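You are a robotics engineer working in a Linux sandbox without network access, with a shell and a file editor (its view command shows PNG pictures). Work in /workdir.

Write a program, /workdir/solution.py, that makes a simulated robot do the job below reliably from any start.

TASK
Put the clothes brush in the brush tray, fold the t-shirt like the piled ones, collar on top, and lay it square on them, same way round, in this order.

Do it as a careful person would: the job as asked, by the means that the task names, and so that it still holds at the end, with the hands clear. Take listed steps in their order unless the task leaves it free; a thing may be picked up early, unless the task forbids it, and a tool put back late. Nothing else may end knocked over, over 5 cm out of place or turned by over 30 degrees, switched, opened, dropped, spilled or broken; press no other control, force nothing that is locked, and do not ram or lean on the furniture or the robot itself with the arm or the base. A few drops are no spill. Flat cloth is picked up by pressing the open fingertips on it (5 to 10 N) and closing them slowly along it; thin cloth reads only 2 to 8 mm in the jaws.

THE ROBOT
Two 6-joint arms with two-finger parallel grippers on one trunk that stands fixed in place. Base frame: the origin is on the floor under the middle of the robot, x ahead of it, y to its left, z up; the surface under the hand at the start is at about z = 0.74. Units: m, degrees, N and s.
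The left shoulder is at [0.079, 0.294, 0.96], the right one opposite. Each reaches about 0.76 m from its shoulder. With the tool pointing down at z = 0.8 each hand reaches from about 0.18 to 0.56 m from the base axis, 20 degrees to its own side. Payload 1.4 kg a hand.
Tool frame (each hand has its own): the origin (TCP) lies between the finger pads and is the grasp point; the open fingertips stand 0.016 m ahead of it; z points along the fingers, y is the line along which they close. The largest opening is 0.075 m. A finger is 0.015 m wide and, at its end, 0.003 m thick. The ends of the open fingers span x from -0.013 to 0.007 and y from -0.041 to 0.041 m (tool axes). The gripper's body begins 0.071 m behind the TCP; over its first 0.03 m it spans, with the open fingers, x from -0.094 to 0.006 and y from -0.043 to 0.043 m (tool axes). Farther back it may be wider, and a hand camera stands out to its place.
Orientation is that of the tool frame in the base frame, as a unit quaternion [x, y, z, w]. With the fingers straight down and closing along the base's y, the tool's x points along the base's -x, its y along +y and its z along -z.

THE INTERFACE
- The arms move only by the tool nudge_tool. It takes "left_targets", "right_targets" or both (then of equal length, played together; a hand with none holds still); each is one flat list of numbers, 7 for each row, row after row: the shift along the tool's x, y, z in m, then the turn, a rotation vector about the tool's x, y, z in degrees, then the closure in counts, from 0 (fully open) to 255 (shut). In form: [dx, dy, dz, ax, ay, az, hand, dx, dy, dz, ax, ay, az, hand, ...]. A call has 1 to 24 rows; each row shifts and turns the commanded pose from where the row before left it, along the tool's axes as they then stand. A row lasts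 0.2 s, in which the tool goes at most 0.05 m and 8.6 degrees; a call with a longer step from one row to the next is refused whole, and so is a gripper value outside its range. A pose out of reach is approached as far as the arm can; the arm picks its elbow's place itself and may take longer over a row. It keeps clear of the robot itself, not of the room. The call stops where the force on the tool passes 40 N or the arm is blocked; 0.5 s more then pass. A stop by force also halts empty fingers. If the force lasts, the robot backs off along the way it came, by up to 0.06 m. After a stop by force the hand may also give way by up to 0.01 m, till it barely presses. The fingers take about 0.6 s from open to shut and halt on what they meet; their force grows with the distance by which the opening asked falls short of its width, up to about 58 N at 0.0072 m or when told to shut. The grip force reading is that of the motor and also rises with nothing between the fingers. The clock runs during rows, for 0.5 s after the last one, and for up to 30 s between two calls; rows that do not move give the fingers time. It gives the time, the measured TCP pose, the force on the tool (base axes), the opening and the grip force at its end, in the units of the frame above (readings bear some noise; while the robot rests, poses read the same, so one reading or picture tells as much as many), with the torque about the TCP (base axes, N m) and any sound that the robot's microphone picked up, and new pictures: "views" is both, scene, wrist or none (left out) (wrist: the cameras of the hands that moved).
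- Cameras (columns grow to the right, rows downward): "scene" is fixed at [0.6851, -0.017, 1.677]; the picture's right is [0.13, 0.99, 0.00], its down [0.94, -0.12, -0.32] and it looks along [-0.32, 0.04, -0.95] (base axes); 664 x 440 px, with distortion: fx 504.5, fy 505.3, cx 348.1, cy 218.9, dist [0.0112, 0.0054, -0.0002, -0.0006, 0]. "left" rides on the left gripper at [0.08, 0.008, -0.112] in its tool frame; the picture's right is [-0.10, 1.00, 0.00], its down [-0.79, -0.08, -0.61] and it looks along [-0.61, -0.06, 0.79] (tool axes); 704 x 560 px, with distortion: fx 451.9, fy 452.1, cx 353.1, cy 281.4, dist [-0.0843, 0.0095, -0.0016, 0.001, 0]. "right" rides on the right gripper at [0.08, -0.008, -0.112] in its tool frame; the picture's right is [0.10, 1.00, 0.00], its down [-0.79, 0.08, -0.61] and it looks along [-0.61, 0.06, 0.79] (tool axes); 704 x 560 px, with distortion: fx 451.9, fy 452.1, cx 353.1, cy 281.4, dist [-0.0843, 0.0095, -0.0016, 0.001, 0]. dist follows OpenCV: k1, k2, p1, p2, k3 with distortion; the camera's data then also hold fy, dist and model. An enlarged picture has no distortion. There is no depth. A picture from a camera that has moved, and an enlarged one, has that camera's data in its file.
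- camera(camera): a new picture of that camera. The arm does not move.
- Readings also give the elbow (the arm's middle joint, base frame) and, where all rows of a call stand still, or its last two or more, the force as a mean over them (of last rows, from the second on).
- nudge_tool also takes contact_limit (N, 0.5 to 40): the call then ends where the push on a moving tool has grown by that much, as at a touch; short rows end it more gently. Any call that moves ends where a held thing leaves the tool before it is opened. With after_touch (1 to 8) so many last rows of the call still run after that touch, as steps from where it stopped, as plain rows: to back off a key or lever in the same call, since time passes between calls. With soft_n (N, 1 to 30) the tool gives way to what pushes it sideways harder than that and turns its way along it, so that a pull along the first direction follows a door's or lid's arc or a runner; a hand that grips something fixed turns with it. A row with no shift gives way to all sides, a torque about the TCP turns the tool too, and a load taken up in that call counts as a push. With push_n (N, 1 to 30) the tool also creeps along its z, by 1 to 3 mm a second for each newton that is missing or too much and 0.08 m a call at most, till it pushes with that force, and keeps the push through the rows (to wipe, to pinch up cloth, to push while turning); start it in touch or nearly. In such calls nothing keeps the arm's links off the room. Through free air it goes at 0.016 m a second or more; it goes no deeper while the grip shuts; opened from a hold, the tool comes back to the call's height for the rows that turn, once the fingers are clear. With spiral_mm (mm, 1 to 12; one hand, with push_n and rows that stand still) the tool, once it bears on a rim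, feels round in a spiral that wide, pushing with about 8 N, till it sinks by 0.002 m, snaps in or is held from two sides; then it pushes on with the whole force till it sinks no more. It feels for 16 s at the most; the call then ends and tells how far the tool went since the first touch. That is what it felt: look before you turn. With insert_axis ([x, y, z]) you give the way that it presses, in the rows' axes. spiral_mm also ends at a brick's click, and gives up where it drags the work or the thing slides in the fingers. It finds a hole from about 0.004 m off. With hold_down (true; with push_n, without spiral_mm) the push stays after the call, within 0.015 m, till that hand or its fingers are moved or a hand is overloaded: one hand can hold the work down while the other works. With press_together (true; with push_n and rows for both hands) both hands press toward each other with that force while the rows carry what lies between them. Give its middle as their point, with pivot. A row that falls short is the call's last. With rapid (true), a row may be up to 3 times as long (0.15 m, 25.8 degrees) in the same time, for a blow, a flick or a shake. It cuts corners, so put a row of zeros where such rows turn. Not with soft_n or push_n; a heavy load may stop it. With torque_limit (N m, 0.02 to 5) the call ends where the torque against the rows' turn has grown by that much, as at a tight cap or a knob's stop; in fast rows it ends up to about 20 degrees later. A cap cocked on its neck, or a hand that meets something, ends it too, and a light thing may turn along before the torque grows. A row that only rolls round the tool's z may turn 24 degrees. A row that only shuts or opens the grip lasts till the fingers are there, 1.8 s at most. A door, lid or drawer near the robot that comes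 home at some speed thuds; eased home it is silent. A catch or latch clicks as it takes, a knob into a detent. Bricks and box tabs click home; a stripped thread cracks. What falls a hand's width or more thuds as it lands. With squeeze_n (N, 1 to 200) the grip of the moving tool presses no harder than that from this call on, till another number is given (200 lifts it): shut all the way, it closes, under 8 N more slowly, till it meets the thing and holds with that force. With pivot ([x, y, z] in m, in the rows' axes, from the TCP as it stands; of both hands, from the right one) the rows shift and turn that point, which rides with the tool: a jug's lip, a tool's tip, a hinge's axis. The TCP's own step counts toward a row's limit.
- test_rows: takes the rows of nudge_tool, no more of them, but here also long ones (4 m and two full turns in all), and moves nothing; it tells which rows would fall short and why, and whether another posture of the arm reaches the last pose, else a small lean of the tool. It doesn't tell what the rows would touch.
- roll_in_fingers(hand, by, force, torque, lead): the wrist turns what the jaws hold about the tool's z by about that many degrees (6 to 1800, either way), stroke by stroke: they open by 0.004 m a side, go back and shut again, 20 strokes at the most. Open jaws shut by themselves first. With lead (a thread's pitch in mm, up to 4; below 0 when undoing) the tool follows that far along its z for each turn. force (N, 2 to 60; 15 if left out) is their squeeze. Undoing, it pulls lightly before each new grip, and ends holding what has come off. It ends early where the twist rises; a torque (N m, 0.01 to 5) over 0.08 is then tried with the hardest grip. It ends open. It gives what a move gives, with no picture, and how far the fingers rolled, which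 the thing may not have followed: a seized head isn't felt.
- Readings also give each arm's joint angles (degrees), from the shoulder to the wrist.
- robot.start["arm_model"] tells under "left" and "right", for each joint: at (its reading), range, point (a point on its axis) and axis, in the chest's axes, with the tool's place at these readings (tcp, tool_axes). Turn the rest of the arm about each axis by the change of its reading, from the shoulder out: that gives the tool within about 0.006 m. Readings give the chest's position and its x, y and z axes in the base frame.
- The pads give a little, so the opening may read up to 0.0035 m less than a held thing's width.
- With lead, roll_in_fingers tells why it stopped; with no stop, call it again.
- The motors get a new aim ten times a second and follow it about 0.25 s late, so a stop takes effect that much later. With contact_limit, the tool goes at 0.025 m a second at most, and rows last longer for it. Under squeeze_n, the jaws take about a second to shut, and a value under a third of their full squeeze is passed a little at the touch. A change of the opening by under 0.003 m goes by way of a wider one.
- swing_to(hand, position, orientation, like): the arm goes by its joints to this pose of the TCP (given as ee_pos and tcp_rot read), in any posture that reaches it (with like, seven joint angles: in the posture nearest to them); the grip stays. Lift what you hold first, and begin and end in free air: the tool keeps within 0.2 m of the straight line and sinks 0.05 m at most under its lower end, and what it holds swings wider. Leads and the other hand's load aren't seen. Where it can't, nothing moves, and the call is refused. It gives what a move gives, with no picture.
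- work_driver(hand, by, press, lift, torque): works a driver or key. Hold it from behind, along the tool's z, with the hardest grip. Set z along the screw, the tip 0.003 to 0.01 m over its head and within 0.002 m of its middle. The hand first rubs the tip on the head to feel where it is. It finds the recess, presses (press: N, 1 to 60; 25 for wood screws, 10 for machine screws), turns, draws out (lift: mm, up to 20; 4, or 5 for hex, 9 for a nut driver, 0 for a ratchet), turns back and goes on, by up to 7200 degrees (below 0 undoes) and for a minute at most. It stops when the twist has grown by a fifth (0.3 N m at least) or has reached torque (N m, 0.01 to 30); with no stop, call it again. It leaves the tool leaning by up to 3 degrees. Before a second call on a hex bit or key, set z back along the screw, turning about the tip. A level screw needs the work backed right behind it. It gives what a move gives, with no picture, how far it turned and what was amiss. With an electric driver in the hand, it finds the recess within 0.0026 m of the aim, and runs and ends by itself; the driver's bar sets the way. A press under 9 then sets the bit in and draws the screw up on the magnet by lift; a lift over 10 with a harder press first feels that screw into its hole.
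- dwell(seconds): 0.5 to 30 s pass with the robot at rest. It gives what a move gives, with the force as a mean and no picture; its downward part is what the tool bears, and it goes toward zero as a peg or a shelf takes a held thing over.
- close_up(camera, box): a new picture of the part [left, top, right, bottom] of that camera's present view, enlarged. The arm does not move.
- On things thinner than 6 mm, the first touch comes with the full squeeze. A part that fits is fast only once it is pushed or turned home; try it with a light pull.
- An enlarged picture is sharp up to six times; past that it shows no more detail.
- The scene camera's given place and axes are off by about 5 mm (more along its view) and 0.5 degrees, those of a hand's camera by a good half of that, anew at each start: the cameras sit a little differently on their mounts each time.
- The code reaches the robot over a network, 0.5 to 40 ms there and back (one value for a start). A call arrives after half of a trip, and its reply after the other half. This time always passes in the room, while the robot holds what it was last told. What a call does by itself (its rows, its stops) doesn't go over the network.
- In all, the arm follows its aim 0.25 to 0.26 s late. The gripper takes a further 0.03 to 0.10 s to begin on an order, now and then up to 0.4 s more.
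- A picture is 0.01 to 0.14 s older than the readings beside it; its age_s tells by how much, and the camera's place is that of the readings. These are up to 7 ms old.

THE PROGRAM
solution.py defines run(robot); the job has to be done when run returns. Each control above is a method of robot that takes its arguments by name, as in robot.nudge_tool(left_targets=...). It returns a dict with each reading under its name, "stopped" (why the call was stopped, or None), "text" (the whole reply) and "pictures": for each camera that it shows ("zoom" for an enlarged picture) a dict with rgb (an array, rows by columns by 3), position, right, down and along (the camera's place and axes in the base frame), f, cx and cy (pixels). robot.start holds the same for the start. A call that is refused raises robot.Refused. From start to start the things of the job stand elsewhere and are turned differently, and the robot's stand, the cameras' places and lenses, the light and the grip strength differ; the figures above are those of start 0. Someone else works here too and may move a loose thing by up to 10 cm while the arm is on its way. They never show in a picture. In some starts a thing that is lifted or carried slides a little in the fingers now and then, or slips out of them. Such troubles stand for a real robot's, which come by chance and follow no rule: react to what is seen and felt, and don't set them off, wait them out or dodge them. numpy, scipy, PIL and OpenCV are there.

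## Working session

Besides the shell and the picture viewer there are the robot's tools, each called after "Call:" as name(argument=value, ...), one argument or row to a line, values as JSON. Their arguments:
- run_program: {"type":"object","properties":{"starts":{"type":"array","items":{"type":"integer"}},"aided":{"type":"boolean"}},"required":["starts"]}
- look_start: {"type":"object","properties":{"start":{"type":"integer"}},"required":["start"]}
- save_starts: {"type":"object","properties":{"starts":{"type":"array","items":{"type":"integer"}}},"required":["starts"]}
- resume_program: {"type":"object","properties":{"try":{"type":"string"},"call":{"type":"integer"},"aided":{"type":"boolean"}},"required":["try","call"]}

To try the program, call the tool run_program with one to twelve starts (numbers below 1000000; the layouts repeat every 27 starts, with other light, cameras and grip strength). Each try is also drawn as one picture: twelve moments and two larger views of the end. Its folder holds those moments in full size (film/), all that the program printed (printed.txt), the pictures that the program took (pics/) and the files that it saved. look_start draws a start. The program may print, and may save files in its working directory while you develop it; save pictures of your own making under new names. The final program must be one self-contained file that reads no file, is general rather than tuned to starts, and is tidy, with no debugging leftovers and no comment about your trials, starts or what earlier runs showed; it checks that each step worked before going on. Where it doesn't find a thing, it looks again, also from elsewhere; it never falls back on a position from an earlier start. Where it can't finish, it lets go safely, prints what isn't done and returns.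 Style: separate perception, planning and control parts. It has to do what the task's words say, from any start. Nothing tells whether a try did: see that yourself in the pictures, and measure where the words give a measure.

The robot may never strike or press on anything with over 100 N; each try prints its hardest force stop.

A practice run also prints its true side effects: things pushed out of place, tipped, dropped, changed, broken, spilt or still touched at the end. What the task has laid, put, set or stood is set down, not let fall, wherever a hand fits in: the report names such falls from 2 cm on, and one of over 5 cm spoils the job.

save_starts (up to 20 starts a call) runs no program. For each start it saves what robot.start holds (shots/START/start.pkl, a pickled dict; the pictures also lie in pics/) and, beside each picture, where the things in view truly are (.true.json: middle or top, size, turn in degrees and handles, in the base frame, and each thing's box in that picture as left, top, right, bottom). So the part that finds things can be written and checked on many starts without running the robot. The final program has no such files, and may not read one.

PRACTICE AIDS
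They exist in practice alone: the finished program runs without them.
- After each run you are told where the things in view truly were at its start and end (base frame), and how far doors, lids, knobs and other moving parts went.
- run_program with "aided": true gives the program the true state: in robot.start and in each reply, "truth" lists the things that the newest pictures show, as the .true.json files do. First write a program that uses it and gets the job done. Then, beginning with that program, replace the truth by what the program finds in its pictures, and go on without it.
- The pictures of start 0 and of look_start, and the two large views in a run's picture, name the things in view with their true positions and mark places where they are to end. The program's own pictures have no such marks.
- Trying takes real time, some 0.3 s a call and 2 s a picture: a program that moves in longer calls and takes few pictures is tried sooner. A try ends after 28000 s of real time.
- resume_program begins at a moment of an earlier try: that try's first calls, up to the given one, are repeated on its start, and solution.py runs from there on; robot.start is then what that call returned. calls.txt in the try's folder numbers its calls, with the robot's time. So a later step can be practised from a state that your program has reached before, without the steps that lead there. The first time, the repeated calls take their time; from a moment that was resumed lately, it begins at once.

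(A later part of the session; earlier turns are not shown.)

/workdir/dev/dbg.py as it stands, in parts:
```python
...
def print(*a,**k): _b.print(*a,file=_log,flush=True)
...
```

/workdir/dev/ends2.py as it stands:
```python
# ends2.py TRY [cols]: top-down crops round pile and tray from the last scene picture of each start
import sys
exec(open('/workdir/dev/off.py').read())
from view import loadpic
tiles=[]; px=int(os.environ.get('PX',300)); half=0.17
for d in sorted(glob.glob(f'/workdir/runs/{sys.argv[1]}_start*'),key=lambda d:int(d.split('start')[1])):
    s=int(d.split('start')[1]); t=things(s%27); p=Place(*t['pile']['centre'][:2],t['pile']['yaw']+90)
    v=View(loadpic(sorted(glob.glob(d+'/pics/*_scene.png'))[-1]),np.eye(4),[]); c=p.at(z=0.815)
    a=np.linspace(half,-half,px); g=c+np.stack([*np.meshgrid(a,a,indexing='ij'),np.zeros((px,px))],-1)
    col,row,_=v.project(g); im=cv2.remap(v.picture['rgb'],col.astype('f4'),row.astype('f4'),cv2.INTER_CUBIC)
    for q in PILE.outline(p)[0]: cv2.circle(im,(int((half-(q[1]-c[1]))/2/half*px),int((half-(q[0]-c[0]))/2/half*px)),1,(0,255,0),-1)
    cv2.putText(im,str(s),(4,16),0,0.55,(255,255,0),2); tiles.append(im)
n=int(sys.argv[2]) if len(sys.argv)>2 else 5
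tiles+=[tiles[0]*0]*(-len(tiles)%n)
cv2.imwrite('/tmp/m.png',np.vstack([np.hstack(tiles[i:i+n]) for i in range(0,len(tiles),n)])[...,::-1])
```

Call:
run_program(
  starts=[212,213,214,215,216,217,218,219,221,222,223,224],
)

```text
start 212: the program ran to its end; ended at 174 s after 141 calls; force stops 0; side effects: none; picture: runs/074_start212/film.png
truly, at the start (base frame, m): clothes brush middle [0.472, 0.038, 0.761], turned -12.0 degrees; brush tray top [0.662, -0.302, 0.744], turned -90.0 degrees; purple t-shirt middle [0.469, 0.14, 0.742], its own corners (two of the hem, then the upper outer ends) [[0.209, -0.042, 0.742], [0.209, 0.322, 0.743], [0.596, 0.415, 0.743], [0.596, -0.135, 0.743]], the middle of its top edge [0.693, 0.14, 0.742], 100% lying open; folded purple t-shirt middle [0.334, -0.242, 0.792], turned -88.0 degrees; folded purple t-shirt middle [0.336, -0.239, 0.771], turned -87.0 degrees; folded purple t-shirt middle [0.339, -0.247, 0.75], turned -90.0 degrees
truly, at the end (base frame, m): clothes brush middle [0.669, -0.304, 0.761], turned -85.0 degrees; brush tray top [0.662, -0.302, 0.744], turned -90.0 degrees; purple t-shirt middle [0.345, -0.24, 0.815], its own corners (two of the hem, then the upper outer ends) [[0.459, -0.178, 0.795], [0.458, -0.344, 0.788], [0.409, -0.222, 0.81], [0.384, -0.282, 0.811]], the middle of its top edge [0.456, -0.223, 0.809], 27% lying open; folded purple t-shirt middle [0.334, -0.242, 0.792], turned -88.0 degrees; folded purple t-shirt middle [0.336, -0.239, 0.771], turned -87.0 degrees; folded purple t-shirt middle [0.339, -0.247, 0.75], turned -90.0 degrees

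start 213: the program ran to its end; ended at 168 s after 134 calls; force stops 0; side effects: none; picture: runs/074_start213/film.png
truly, at the start (base frame, m): clothes brush middle [0.52, 0.09, 0.761], turned -25.0 degrees; brush tray top [0.629, -0.244, 0.744], turned -82.0 degrees; purple t-shirt middle [0.519, 0.19, 0.742], its own corners (two of the hem, then the upper outer ends) [[0.259, 0.008, 0.742], [0.259, 0.372, 0.743], [0.646, 0.465, 0.743], [0.646, -0.085, 0.743]], the middle of its top edge [0.743, 0.19, 0.742], 100% lying open; folded purple t-shirt middle [0.384, -0.266, 0.792], turned -90.0 degrees; folded purple t-shirt middle [0.384, -0.264, 0.771], turned -89.0 degrees; folded purple t-shirt middle [0.387, -0.272, 0.75], turned -91.0 degrees; brush tray middle [0.629, -0.244, 0.752], turned -82.0 degrees
truly, at the end (base frame, m): clothes brush middle [0.633, -0.238, 0.761], turned -82.0 degrees; brush tray top [0.629, -0.244, 0.744], turned -82.0 degrees; purple t-shirt middle [0.386, -0.256, 0.817], its own corners (two of the hem, then the upper outer ends) [[0.484, -0.206, 0.804], [0.513, -0.322, 0.81], [0.455, -0.236, 0.819], [0.428, -0.327, 0.822]], the middle of its top edge [0.504, -0.262, 0.807], 26% lying open; folded purple t-shirt middle [0.384, -0.266, 0.792], turned -90.0 degrees; folded purple t-shirt middle [0.384, -0.264, 0.771], turned -89.0 degrees; folded purple t-shirt middle [0.387, -0.272, 0.75], turned -91.0 degrees

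start 214: the program ran to its end; ended at 166 s after 133 calls; force stops 0; side effects: none; picture: runs/074_start214/film.png
truly, at the start (base frame, m): clothes brush middle [0.522, 0.094, 0.761], turned -7.0 degrees; brush tray top [0.623, -0.269, 0.744], turned -96.0 degrees; purple t-shirt middle [0.519, 0.19, 0.742], its own corners (two of the hem, then the upper outer ends) [[0.259, 0.008, 0.742], [0.259, 0.372, 0.743], [0.646, 0.465, 0.743], [0.646, -0.085, 0.743]], the middle of its top edge [0.743, 0.19, 0.742], 100% lying open; folded purple t-shirt middle [0.377, -0.251, 0.792], turned -89.0 degrees; folded purple t-shirt middle [0.378, -0.249, 0.771], turned -88.0 degrees; folded purple t-shirt middle [0.38, -0.257, 0.75], turned -90.0 degrees; brush tray middle [0.623, -0.269, 0.752], turned -96.0 degrees
truly, at the end (base frame, m): clothes brush middle [0.615, -0.262, 0.761], turned -86.0 degrees; brush tray top [0.62, -0.269, 0.744], turned -96.0 degrees; purple t-shirt middle [0.385, -0.247, 0.817], its own corners (two of the hem, then the upper outer ends) [[0.485, -0.185, 0.803], [0.474, -0.35, 0.806], [0.454, -0.23, 0.814], [0.439, -0.304, 0.827]], the middle of its top edge [0.501, -0.25, 0.797], 26% lying open; folded purple t-shirt middle [0.377, -0.251, 0.792], turned -89.0 degrees; folded purple t-shirt middle [0.378, -0.249, 0.771], turned -88.0 degrees; folded purple t-shirt middle [0.38, -0.257, 0.75], turned -90.0 degrees

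start 215: the program ran to its end; ended at 185 s after 148 calls; force stops 0; side effects: none; picture: runs/074_start215/film.png
truly, at the start (base frame, m): clothes brush middle [0.47, 0.14, 0.761], turned -25.0 degrees; brush tray top [0.596, -0.259, 0.744], turned -93.0 degrees; purple t-shirt middle [0.469, 0.24, 0.742], its own corners (two of the hem, then the upper outer ends) [[0.209, 0.058, 0.742], [0.209, 0.422, 0.743], [0.596, 0.515, 0.743], [0.596, -0.035, 0.743]], the middle of its top edge [0.693, 0.24, 0.742], 100% lying open; folded purple t-shirt middle [0.334, -0.216, 0.792], turned -90.0 degrees; folded purple t-shirt middle [0.334, -0.214, 0.771], turned -89.0 degrees; folded purple t-shirt middle [0.337, -0.222, 0.75], turned -91.0 degrees
truly, at the end (base frame, m): clothes brush middle [0.6, -0.269, 0.761], turned -93.0 degrees; brush tray top [0.598, -0.259, 0.744], turned -93.0 degrees; purple t-shirt middle [0.34, -0.224, 0.815], its own corners (two of the hem, then the upper outer ends) [[0.446, -0.178, 0.812], [0.461, -0.295, 0.808], [0.39, -0.173, 0.826], [0.374, -0.288, 0.816]], the middle of its top edge [0.459, -0.242, 0.802], 28% lying open; folded purple t-shirt middle [0.334, -0.216, 0.792], turned -90.0 degrees; folded purple t-shirt middle [0.334, -0.214, 0.771], turned -89.0 degrees; folded purple t-shirt middle [0.337, -0.222, 0.75], turned -91.0 degrees

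start 216: the program ran to its end; ended at 186 s after 147 calls; force stops 0; side effects: none; picture: runs/074_start216/film.png
truly, at the start (base frame, m): clothes brush middle [0.47, 0.14, 0.761], turned -25.0 degrees; brush tray top [0.613, -0.196, 0.744], turned -108.0 degrees; purple t-shirt middle [0.469, 0.24, 0.742], its own corners (two of the hem, then the upper outer ends) [[0.209, 0.058, 0.742], [0.209, 0.422, 0.743], [0.596, 0.515, 0.743], [0.596, -0.035, 0.743]], the middle of its top edge [0.693, 0.24, 0.742], 100% lying open; folded purple t-shirt middle [0.334, -0.216, 0.792], turned -90.0 degrees; folded purple t-shirt middle [0.334, -0.214, 0.771], turned -89.0 degrees; folded purple t-shirt middle [0.337, -0.222, 0.75], turned -91.0 degrees; brush tray middle [0.613, -0.196, 0.752], turned -108.0 degrees
truly, at the end (base frame, m): clothes brush middle [0.622, -0.203, 0.761], turned -110.0 degrees; brush tray top [0.613, -0.196, 0.744], turned -108.0 degrees; purple t-shirt middle [0.319, -0.217, 0.816], its own corners (two of the hem, then the upper outer ends) [[0.405, -0.152, 0.804], [0.428, -0.274, 0.812], [0.384, -0.191, 0.817], [0.345, -0.278, 0.82]], the middle of its top edge [0.447, -0.228, 0.804], 28% lying open; folded purple t-shirt middle [0.334, -0.216, 0.792], turned -90.0 degrees; folded purple t-shirt middle [0.334, -0.214, 0.771], turned -89.0 degrees; folded purple t-shirt middle [0.337, -0.222, 0.75], turned -91.0 degrees

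start 217: the program ran to its end; ended at 210 s after 182 calls; force stops 0; side effects: none; picture: runs/074_start217/film.png
truly, at the start (base frame, m): clothes brush middle [0.468, 0.094, 0.761], turned -19.0 degrees; brush tray top [0.635, -0.279, 0.744], turned -98.0 degrees; purple t-shirt middle [0.469, 0.19, 0.742], its own corners (two of the hem, then the upper outer ends) [[0.209, 0.008, 0.742], [0.209, 0.372, 0.743], [0.596, 0.465, 0.743], [0.596, -0.085, 0.743]], the middle of its top edge [0.693, 0.19, 0.742], 100% lying open; folded purple t-shirt middle [0.329, -0.237, 0.792], turned -92.0 degrees; folded purple t-shirt middle [0.326, -0.237, 0.771], turned -91.0 degrees; folded purple t-shirt middle [0.332, -0.245, 0.75], turned -93.0 degrees; brush tray middle [0.635, -0.279, 0.752], turned -98.0 degrees
truly, at the end (base frame, m): clothes brush middle [0.638, -0.285, 0.761], turned -99.0 degrees; brush tray top [0.635, -0.279, 0.744], turned -98.0 degrees; purple t-shirt middle [0.346, -0.246, 0.816], its own corners (two of the hem, then the upper outer ends) [[0.452, -0.201, 0.81], [0.46, -0.34, 0.792], [0.399, -0.207, 0.827], [0.389, -0.274, 0.812]], the middle of its top edge [0.465, -0.25, 0.802], 26% lying open; folded purple t-shirt middle [0.329, -0.237, 0.792], turned -92.0 degrees; folded purple t-shirt middle [0.326, -0.237, 0.771], turned -91.0 degrees; folded purple t-shirt middle [0.332, -0.245, 0.75], turned -93.0 degrees

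start 218: the program ran to its end; ended at 192 s after 156 calls; force stops 0; side effects: none; picture: runs/074_start218/film.png
truly, at the start (base frame, m): clothes brush middle [0.47, 0.09, 0.761], turned -25.0 degrees; brush tray top [0.589, -0.301, 0.744], turned -92.0 degrees; purple t-shirt middle [0.469, 0.19, 0.742], its own corners (two of the hem, then the upper outer ends) [[0.209, 0.008, 0.742], [0.209, 0.372, 0.743], [0.596, 0.465, 0.743], [0.596, -0.085, 0.743]], the middle of its top edge [0.693, 0.19, 0.742], 100% lying open; folded purple t-shirt middle [0.335, -0.249, 0.792], turned -89.0 degrees; folded purple t-shirt middle [0.336, -0.247, 0.771], turned -88.0 degrees; folded purple t-shirt middle [0.339, -0.255, 0.75], turned -91.0 degrees; brush tray middle [0.589, -0.301, 0.752], turned -92.0 degrees
truly, at the end (base frame, m): clothes brush middle [0.585, -0.3, 0.761], turned -92.0 degrees; brush tray top [0.589, -0.301, 0.744], turned -92.0 degrees; purple t-shirt middle [0.334, -0.241, 0.814], its own corners (two of the hem, then the upper outer ends) [[0.475, -0.184, 0.816], [0.464, -0.313, 0.815], [0.374, -0.19, 0.818], [0.358, -0.317, 0.818]], the middle of its top edge [0.443, -0.243, 0.809], 27% lying open; folded purple t-shirt middle [0.335, -0.249, 0.792], turned -89.0 degrees; folded purple t-shirt middle [0.336, -0.247, 0.771], turned -88.0 degrees; folded purple t-shirt middle [0.339, -0.255, 0.75], turned -91.0 degrees

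start 219: the program ran to its end; ended at 154 s after 128 calls; force stops 0; side effects: none; picture: runs/074_start219/film.png
truly, at the start (base frame, m): clothes brush middle [0.47, 0.14, 0.761], turned -25.0 degrees; brush tray top [0.628, -0.176, 0.744], turned -86.0 degrees; purple t-shirt middle [0.469, 0.24, 0.742], its own corners (two of the hem, then the upper outer ends) [[0.209, 0.058, 0.742], [0.209, 0.422, 0.743], [0.596, 0.515, 0.743], [0.596, -0.035, 0.743]], the middle of its top edge [0.693, 0.24, 0.742], 100% lying open; folded purple t-shirt middle [0.327, -0.21, 0.792], turned -87.0 degrees; folded purple t-shirt middle [0.329, -0.207, 0.771], turned -86.0 degrees; folded purple t-shirt middle [0.334, -0.214, 0.75], turned -89.0 degrees; brush tray middle [0.628, -0.176, 0.752], turned -86.0 degrees
truly, at the end (base frame, m): clothes brush middle [0.633, -0.167, 0.761], turned -85.0 degrees; brush tray top [0.628, -0.176, 0.744], turned -86.0 degrees; purple t-shirt middle [0.328, -0.207, 0.818], its own corners (two of the hem, then the upper outer ends) [[0.425, -0.15, 0.803], [0.442, -0.266, 0.813], [0.364, -0.155, 0.825], [0.372, -0.231, 0.818]], the middle of its top edge [0.447, -0.221, 0.805], 26% lying open; folded purple t-shirt middle [0.327, -0.21, 0.792], turned -87.0 degrees; folded purple t-shirt middle [0.329, -0.207, 0.771], turned -86.0 degrees; folded purple t-shirt middle [0.334, -0.214, 0.75], turned -89.0 degrees

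start 221: the program ran to its end; ended at 200 s after 167 calls; force stops 0; side effects: none; picture: runs/074_start221/film.png
truly, at the start (base frame, m): clothes brush middle [0.464, 0.153, 0.761], turned 2.0 degrees; brush tray top [0.603, -0.209, 0.744], turned -98.0 degrees; purple t-shirt middle [0.469, 0.24, 0.742], its own corners (two of the hem, then the upper outer ends) [[0.209, 0.058, 0.742], [0.209, 0.422, 0.743], [0.596, 0.515, 0.743], [0.596, -0.035, 0.743]], the middle of its top edge [0.693, 0.24, 0.742], 100% lying open; folded purple t-shirt middle [0.333, -0.22, 0.792], turned -91.0 degrees; folded purple t-shirt middle [0.331, -0.22, 0.771], turned -90.0 degrees; folded purple t-shirt middle [0.336, -0.227, 0.75], turned -92.0 degrees; brush tray middle [0.603, -0.209, 0.752], turned -98.0 degrees
truly, at the end (base frame, m): clothes brush middle [0.609, -0.203, 0.761], turned -86.0 degrees; brush tray top [0.603, -0.209, 0.744], turned -98.0 degrees; purple t-shirt middle [0.337, -0.216, 0.815], its own corners (two of the hem, then the upper outer ends) [[0.456, -0.147, 0.799], [0.458, -0.29, 0.812], [0.385, -0.164, 0.815], [0.371, -0.289, 0.817]], the middle of its top edge [0.457, -0.215, 0.81], 26% lying open; folded purple t-shirt middle [0.333, -0.22, 0.792], turned -91.0 degrees; folded purple t-shirt middle [0.331, -0.22, 0.771], turned -90.0 degrees; folded purple t-shirt middle [0.336, -0.227, 0.75], turned -92.0 degrees

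start 222: the program ran to its end; ended at 200 s after 154 calls; force stops 0; side effects: none; picture: runs/074_start222/film.png
truly, at the start (base frame, m): clothes brush middle [0.47, 0.04, 0.761], turned -25.0 degrees; brush tray top [0.574, -0.296, 0.744], turned -81.0 degrees; purple t-shirt middle [0.469, 0.14, 0.742], its own corners (two of the hem, then the upper outer ends) [[0.209, -0.042, 0.742], [0.209, 0.322, 0.743], [0.596, 0.415, 0.743], [0.596, -0.135, 0.743]], the middle of its top edge [0.693, 0.14, 0.742], 100% lying open; folded purple t-shirt middle [0.333, -0.331, 0.792], turned -92.0 degrees; folded purple t-shirt middle [0.33, -0.332, 0.771], turned -91.0 degrees; folded purple t-shirt middle [0.336, -0.339, 0.75], turned -94.0 degrees; brush tray middle [0.574, -0.296, 0.752], turned -81.0 degrees
truly, at the end (base frame, m): clothes brush middle [0.571, -0.297, 0.761], turned -80.0 degrees; brush tray top [0.574, -0.296, 0.744], turned -81.0 degrees; purple t-shirt middle [0.34, -0.337, 0.817], its own corners (two of the hem, then the upper outer ends) [[0.463, -0.302, 0.809], [0.396, -0.438, 0.782], [0.414, -0.324, 0.81], [0.375, -0.388, 0.815]], the middle of its top edge [0.452, -0.337, 0.812], 25% lying open; folded purple t-shirt middle [0.333, -0.331, 0.792], turned -92.0 degrees; folded purple t-shirt middle [0.33, -0.332, 0.771], turned -91.0 degrees; folded purple t-shirt middle [0.336, -0.339, 0.75], turned -94.0 degrees

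start 223: the program ran to its end; ended at 153 s after 132 calls; force stops 0; side effects: none; picture: runs/074_start223/film.png
truly, at the start (base frame, m): clothes brush middle [0.517, 0.097, 0.761], turned -12.0 degrees; brush tray top [0.658, -0.208, 0.744], turned -121.0 degrees; purple t-shirt middle [0.519, 0.19, 0.742], its own corners (two of the hem, then the upper outer ends) [[0.259, 0.008, 0.742], [0.259, 0.372, 0.743], [0.646, 0.465, 0.743], [0.646, -0.085, 0.743]], the middle of its top edge [0.743, 0.19, 0.742], 100% lying open; folded purple t-shirt middle [0.383, -0.24, 0.792], turned -88.0 degrees; folded purple t-shirt middle [0.384, -0.238, 0.771], turned -87.0 degrees; folded purple t-shirt middle [0.388, -0.245, 0.75], turned -90.0 degrees
truly, at the end (base frame, m): clothes brush middle [0.651, -0.198, 0.761], turned 50.0 degrees; brush tray top [0.654, -0.207, 0.744], turned -120.0 degrees; purple t-shirt middle [0.386, -0.227, 0.817], its own corners (two of the hem, then the upper outer ends) [[0.486, -0.193, 0.812], [0.466, -0.303, 0.804], [0.44, -0.205, 0.815], [0.435, -0.277, 0.825]], the middle of its top edge [0.507, -0.224, 0.794], 27% lying open; folded purple t-shirt middle [0.383, -0.24, 0.792], turned -88.0 degrees; folded purple t-shirt middle [0.384, -0.238, 0.771], turned -87.0 degrees; folded purple t-shirt middle [0.388, -0.245, 0.75], turned -90.0 degrees

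start 224: the program ran to its end; ended at 175 s after 142 calls; force stops 0; side effects: none; picture: runs/074_start224/film.png
truly, at the start (base frame, m): clothes brush middle [0.467, 0.062, 0.761], turned 0.0 degrees; brush tray top [0.658, -0.272, 0.744], turned -99.0 degrees; purple t-shirt middle [0.469, 0.14, 0.742], its own corners (two of the hem, then the upper outer ends) [[0.209, -0.042, 0.742], [0.209, 0.322, 0.743], [0.596, 0.415, 0.743], [0.596, -0.135, 0.743]], the middle of its top edge [0.693, 0.14, 0.742], 100% lying open; folded purple t-shirt middle [0.332, -0.261, 0.792], turned -92.0 degrees; folded purple t-shirt middle [0.329, -0.262, 0.771], turned -91.0 degrees; folded purple t-shirt middle [0.335, -0.27, 0.75], turned -94.0 degrees; brush tray middle [0.658, -0.272, 0.752], turned -99.0 degrees
truly, at the end (base frame, m): clothes brush middle [0.649, -0.274, 0.761], turned 72.0 degrees; brush tray top [0.659, -0.272, 0.744], turned -99.0 degrees; purple t-shirt middle [0.322, -0.267, 0.814], its own corners (two of the hem, then the upper outer ends) [[0.466, -0.212, 0.812], [0.427, -0.377, 0.803], [0.358, -0.245, 0.807], [0.367, -0.291, 0.823]], the middle of its top edge [0.435, -0.274, 0.808], 29% lying open; folded purple t-shirt middle [0.332, -0.261, 0.792], turned -92.0 degrees; folded purple t-shirt middle [0.329, -0.262, 0.771], turned -91.0 degrees; folded purple t-shirt middle [0.335, -0.27, 0.75], turned -94.0 degrees
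```

```bash
cd /workdir; for d in runs/074_*; do echo "$d: $(cat $d/printed.txt)"; done; V=1 python3 dev/over.py 074; PX=330 python3 dev/ends2.py 074 6
```

```text
runs/074_start212: 
runs/074_start213: 
runs/074_start214: 
runs/074_start215: 
runs/074_start216: 
runs/074_start217: 
runs/074_start218: 
runs/074_start219: 
runs/074_start221: 
runs/074_start222: 
runs/074_start223: 
runs/074_start224: 
212 far 136 near 116 left 125 right 109 width 234 at fold 204 at collar 234
213 far 137 near 120 left 115 right 113 width 229 at fold 198 at collar 229
214 far 135 near 123 left 111 right 111 width 223 at fold 207 at collar 216
215 far 136 near 119 left 124 right 125 width 249 at fold 222 at collar 249
216 far 125 near 134 left 114 right 116 width 231 at fold 183 at collar 231
217 far 145 near 117 left 121 right 118 width 240 at fold 210 at collar 240
218 far 130 near 122 left 118 right 104 width 222 at fold 201 at collar 219
219 far 139 near 125 left 114 right 109 width 223 at fold 201 at collar 222
221 far 132 near 117 left 123 right 107 width 231 at fold 207 at collar 231
222 far 138 near 117 left 105 right 128 width 233 at fold 194 at collar 232
224 far 138 near 132 left 117 right 129 width 246 at fold 213 at collar 246
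074 11 mean far 135 near 122 left 117 right 115 width 233 at fold 203 at collar 232
074 11 max  far 145 near 134 left 125 right 129 width 249 at fold 222 at collar 249
```

View /tmp/m.png

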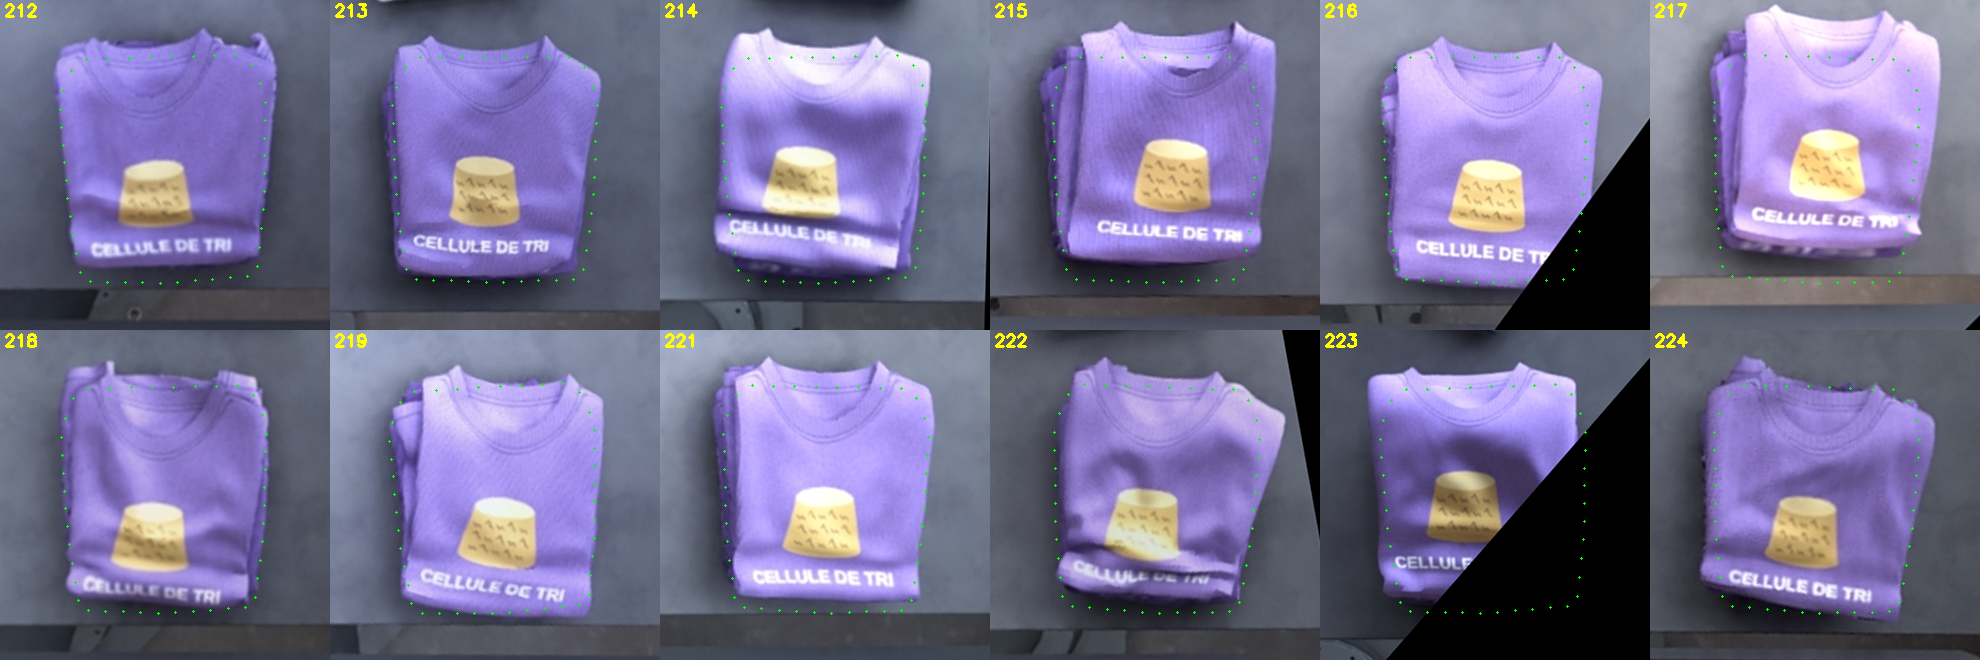

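```bash
cd /workdir; python3 - <<'E'
import glob,os
for d in sorted(glob.glob('runs/065_start*')+glob.glob('runs/074_start*'),key=lambda d:int(d.split('start')[1])):
    calls=[l.split() for l in open(d+'/calls.txt') if l[0].isdigit()]
    names=[os.path.basename(p)[:-4].split('_')[1][0] for p in sorted(glob.glob(d+'/pics/*.png'))][3:]
    print(d[-3:],''.join(names))
E
cmp solution.py /tmp/solution_065.py && echo same; python3 -m pyflakes solution.py 2>&1 | head; grep -nE "open\(|print\(|truth|imwrite|pickle" solution.py; awk 'length>100' solution.py | wc -l
```

```text
201 sslllrrrsssrssssslsslssslslrssssslrss
202 sslllrrrsssrssssslsslssslslrssssslrss
203 sslllrrrsssrssssslsslssslrssssslrss
204 sslllrrrsssrssssslsslssslslrssssslrss
205 sslllrrrsssrssssslsslssslslrssssslrss
206 sslllrrrsssrssssslsslssslslrssl
207 sslllrrrsssrssssslsslssslslrssssslrss
208 sslllrrrsssrssssslsslssslslslrssssslrss
209 sslllrrrsssrssssslsslsslrssssslrss
210 sslllrrrsssrssssslsslssslslrssssslrss
211 sslllrrrsssrssssslsslssslrssssslrss
212 sslllrrrsssrssssslsslssslslrssssslrss
213 sslllrrrsssrssssslsslsslslrssssslrss
214 sslllrrrsssrssssslsslsslslrssssslrss
215 sslllrrrsssrssssslsslsslsllslrssssslrss
216 sslllrrrsssrssssslsslsssllslrssssslrss
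217 sslllrrrsssrssrssssslsslsslllslllsllllrsslssslrss
218 sslllrrrsssrssrssssslsslssslslrssssslrss
219 sslllrrrsssrssssslsslssslrssssslrss
220 sslllrrrsrssrssssslsslsslslrsssrsslrss
221 sslllrrrsssrssssslsslssllslllsllllrsslssslrss
222 sslllrrrsssrssrssssslsslssslslrssssslrss
223 sslllrrrsssrssssslsslsslslrssssslrss
224 sslllrrrsssrssssslsslssslslrssssslrss
same
python3.13: No module named pyflakes
1291:        print(f"Not done: {', '.join(name for name, _ in steps)} ({trouble}).")
0
```

```bash
cd /workdir; python3 - <<'E'
import glob,os,cv2,numpy as np
rows=[]
for s in (217,218,222):
    d=f'runs/074_start{s}'
    print(s,[l.strip() for l in open(d+'/calls.txt')][21:48])
    ps=sorted(glob.glob(d+'/pics/*.png'))[3:]
    ims=[]
    for p in ps[11:16]:
        im=cv2.resize(cv2.imread(p),(380,280),interpolation=cv2.INTER_AREA); cv2.putText(im,f'{s} '+os.path.basename(p),(4,16),0,0.5,(0,255,255),1); ims.append(im)
    rows.append(np.hstack(ims))
cv2.imwrite('/tmp/m.png',np.vstack(rows))
E
```

```text
217 ['22 18.2 s swing_to', '23 19.2 s nudge_tool', '24 19.2 s camera', '25 20.5 s nudge_tool', '26 21.3 s nudge_tool', '27 23.6 s nudge_tool', '28 25.8 s nudge_tool', '29 27.0 s nudge_tool', '30 28.1 s nudge_tool', '31 29.2 s nudge_tool', '32 30.9 s swing_to', '33 30.9 s camera', '34 31.1 s camera', '35 33.8 s swing_to', '36 34.8 s nudge_tool', '37 34.8 s camera', '38 36.1 s nudge_tool', '39 37.0 s nudge_tool', '40 39.4 s nudge_tool', '41 41.4 s nudge_tool', '42 41.4 s camera', '43 43.7 s nudge_tool', '44 43.7 s camera', '45 44.5 s nudge_tool', '46 45.7 s nudge_tool', '47 47.6 s nudge_tool', '48 49.0 s nudge_tool']
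218 ['22 18.1 s swing_to', '23 19.0 s nudge_tool', '24 19.1 s camera', '25 20.3 s nudge_tool', '26 21.0 s nudge_tool', '27 23.6 s nudge_tool', '28 24.4 s nudge_tool', '29 26.1 s nudge_tool', '30 27.2 s nudge_tool', '31 28.5 s nudge_tool', '32 29.3 s nudge_tool', '33 31.2 s swing_to', '34 31.2 s camera', '35 31.4 s camera', '36 33.9 s swing_to', '37 34.9 s nudge_tool', '38 34.9 s camera', '39 36.1 s nudge_tool', '40 36.9 s nudge_tool', '41 39.6 s nudge_tool', '42 41.7 s nudge_tool', '43 41.7 s camera', '44 43.5 s nudge_tool', '45 43.5 s camera', '46 44.8 s nudge_tool', '47 46.0 s nudge_tool', '48 48.0 s nudge_tool']
222 ['22 18.1 s swing_to', '23 19.2 s nudge_tool', '24 19.3 s camera', '25 20.5 s nudge_tool', '26 21.4 s nudge_tool', '27 23.8 s nudge_tool', '28 26.1 s nudge_tool', '29 27.2 s nudge_tool', '30 28.0 s nudge_tool', '31 29.4 s nudge_tool', '32 31.0 s swing_to', '33 31.0 s camera', '34 31.1 s camera', '35 33.4 s swing_to', '36 34.4 s nudge_tool', '37 34.4 s camera', '38 35.6 s nudge_tool', '39 36.4 s nudge_tool', '40 39.1 s nudge_tool', '41 41.2 s nudge_tool', '42 41.2 s camera', '43 43.0 s nudge_tool', '44 43.0 s camera', '45 43.9 s nudge_tool', '46 45.1 s nudge_tool', '47 46.2 s nudge_tool', '48 47.6 s nudge_tool']
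```

View /tmp/m.png

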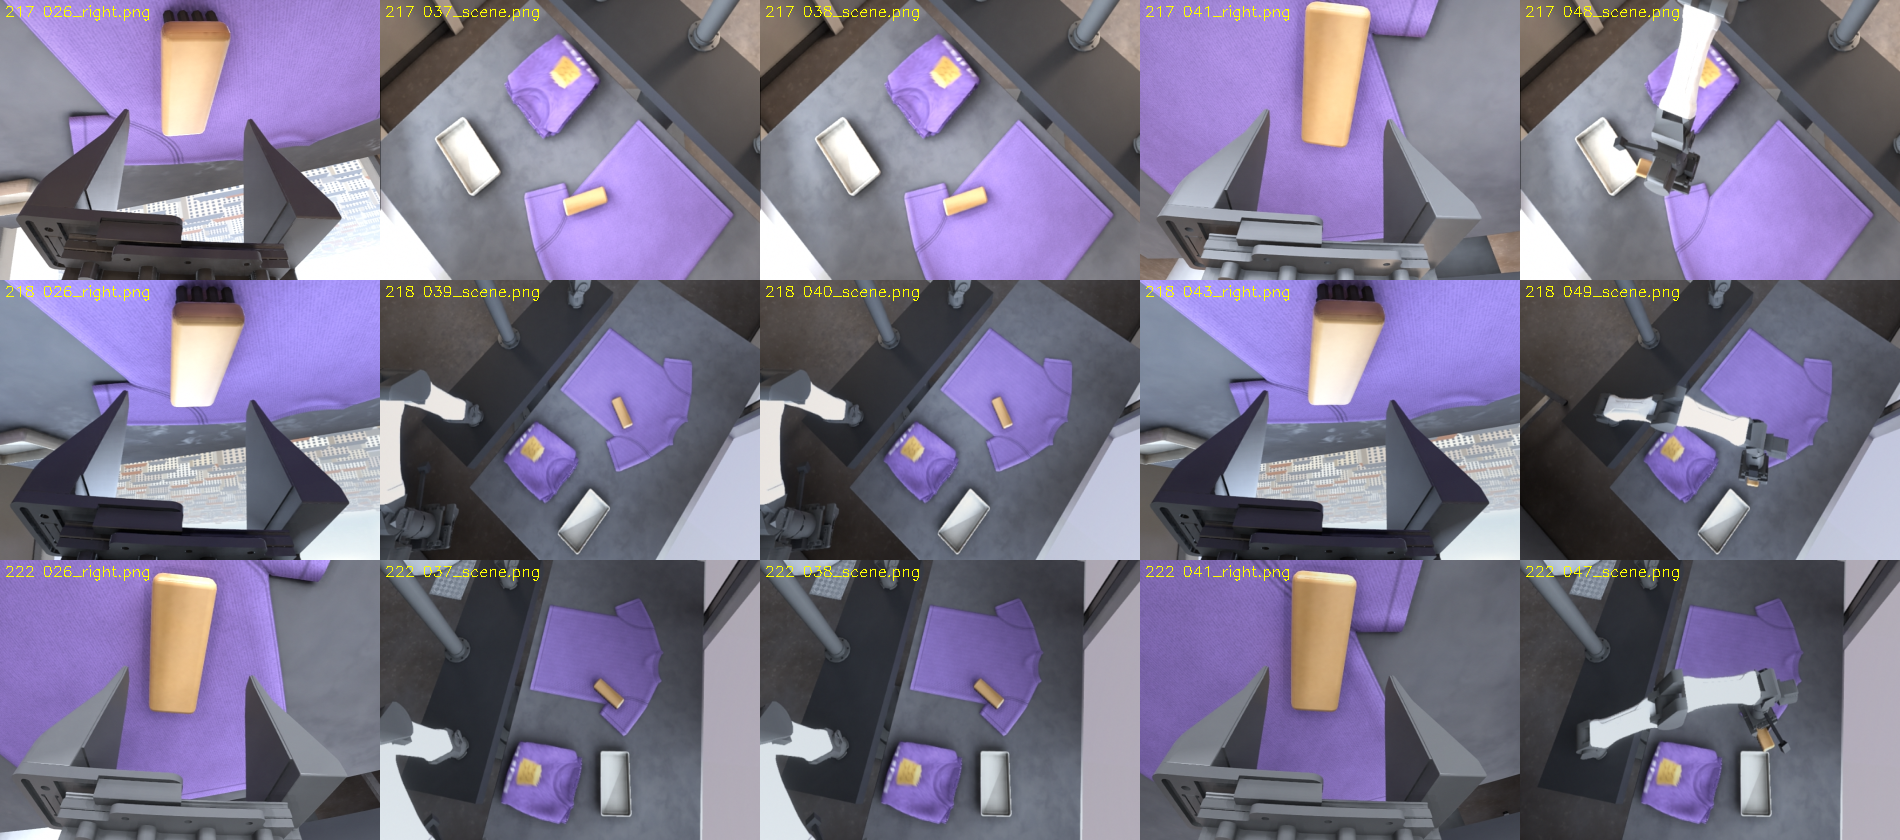

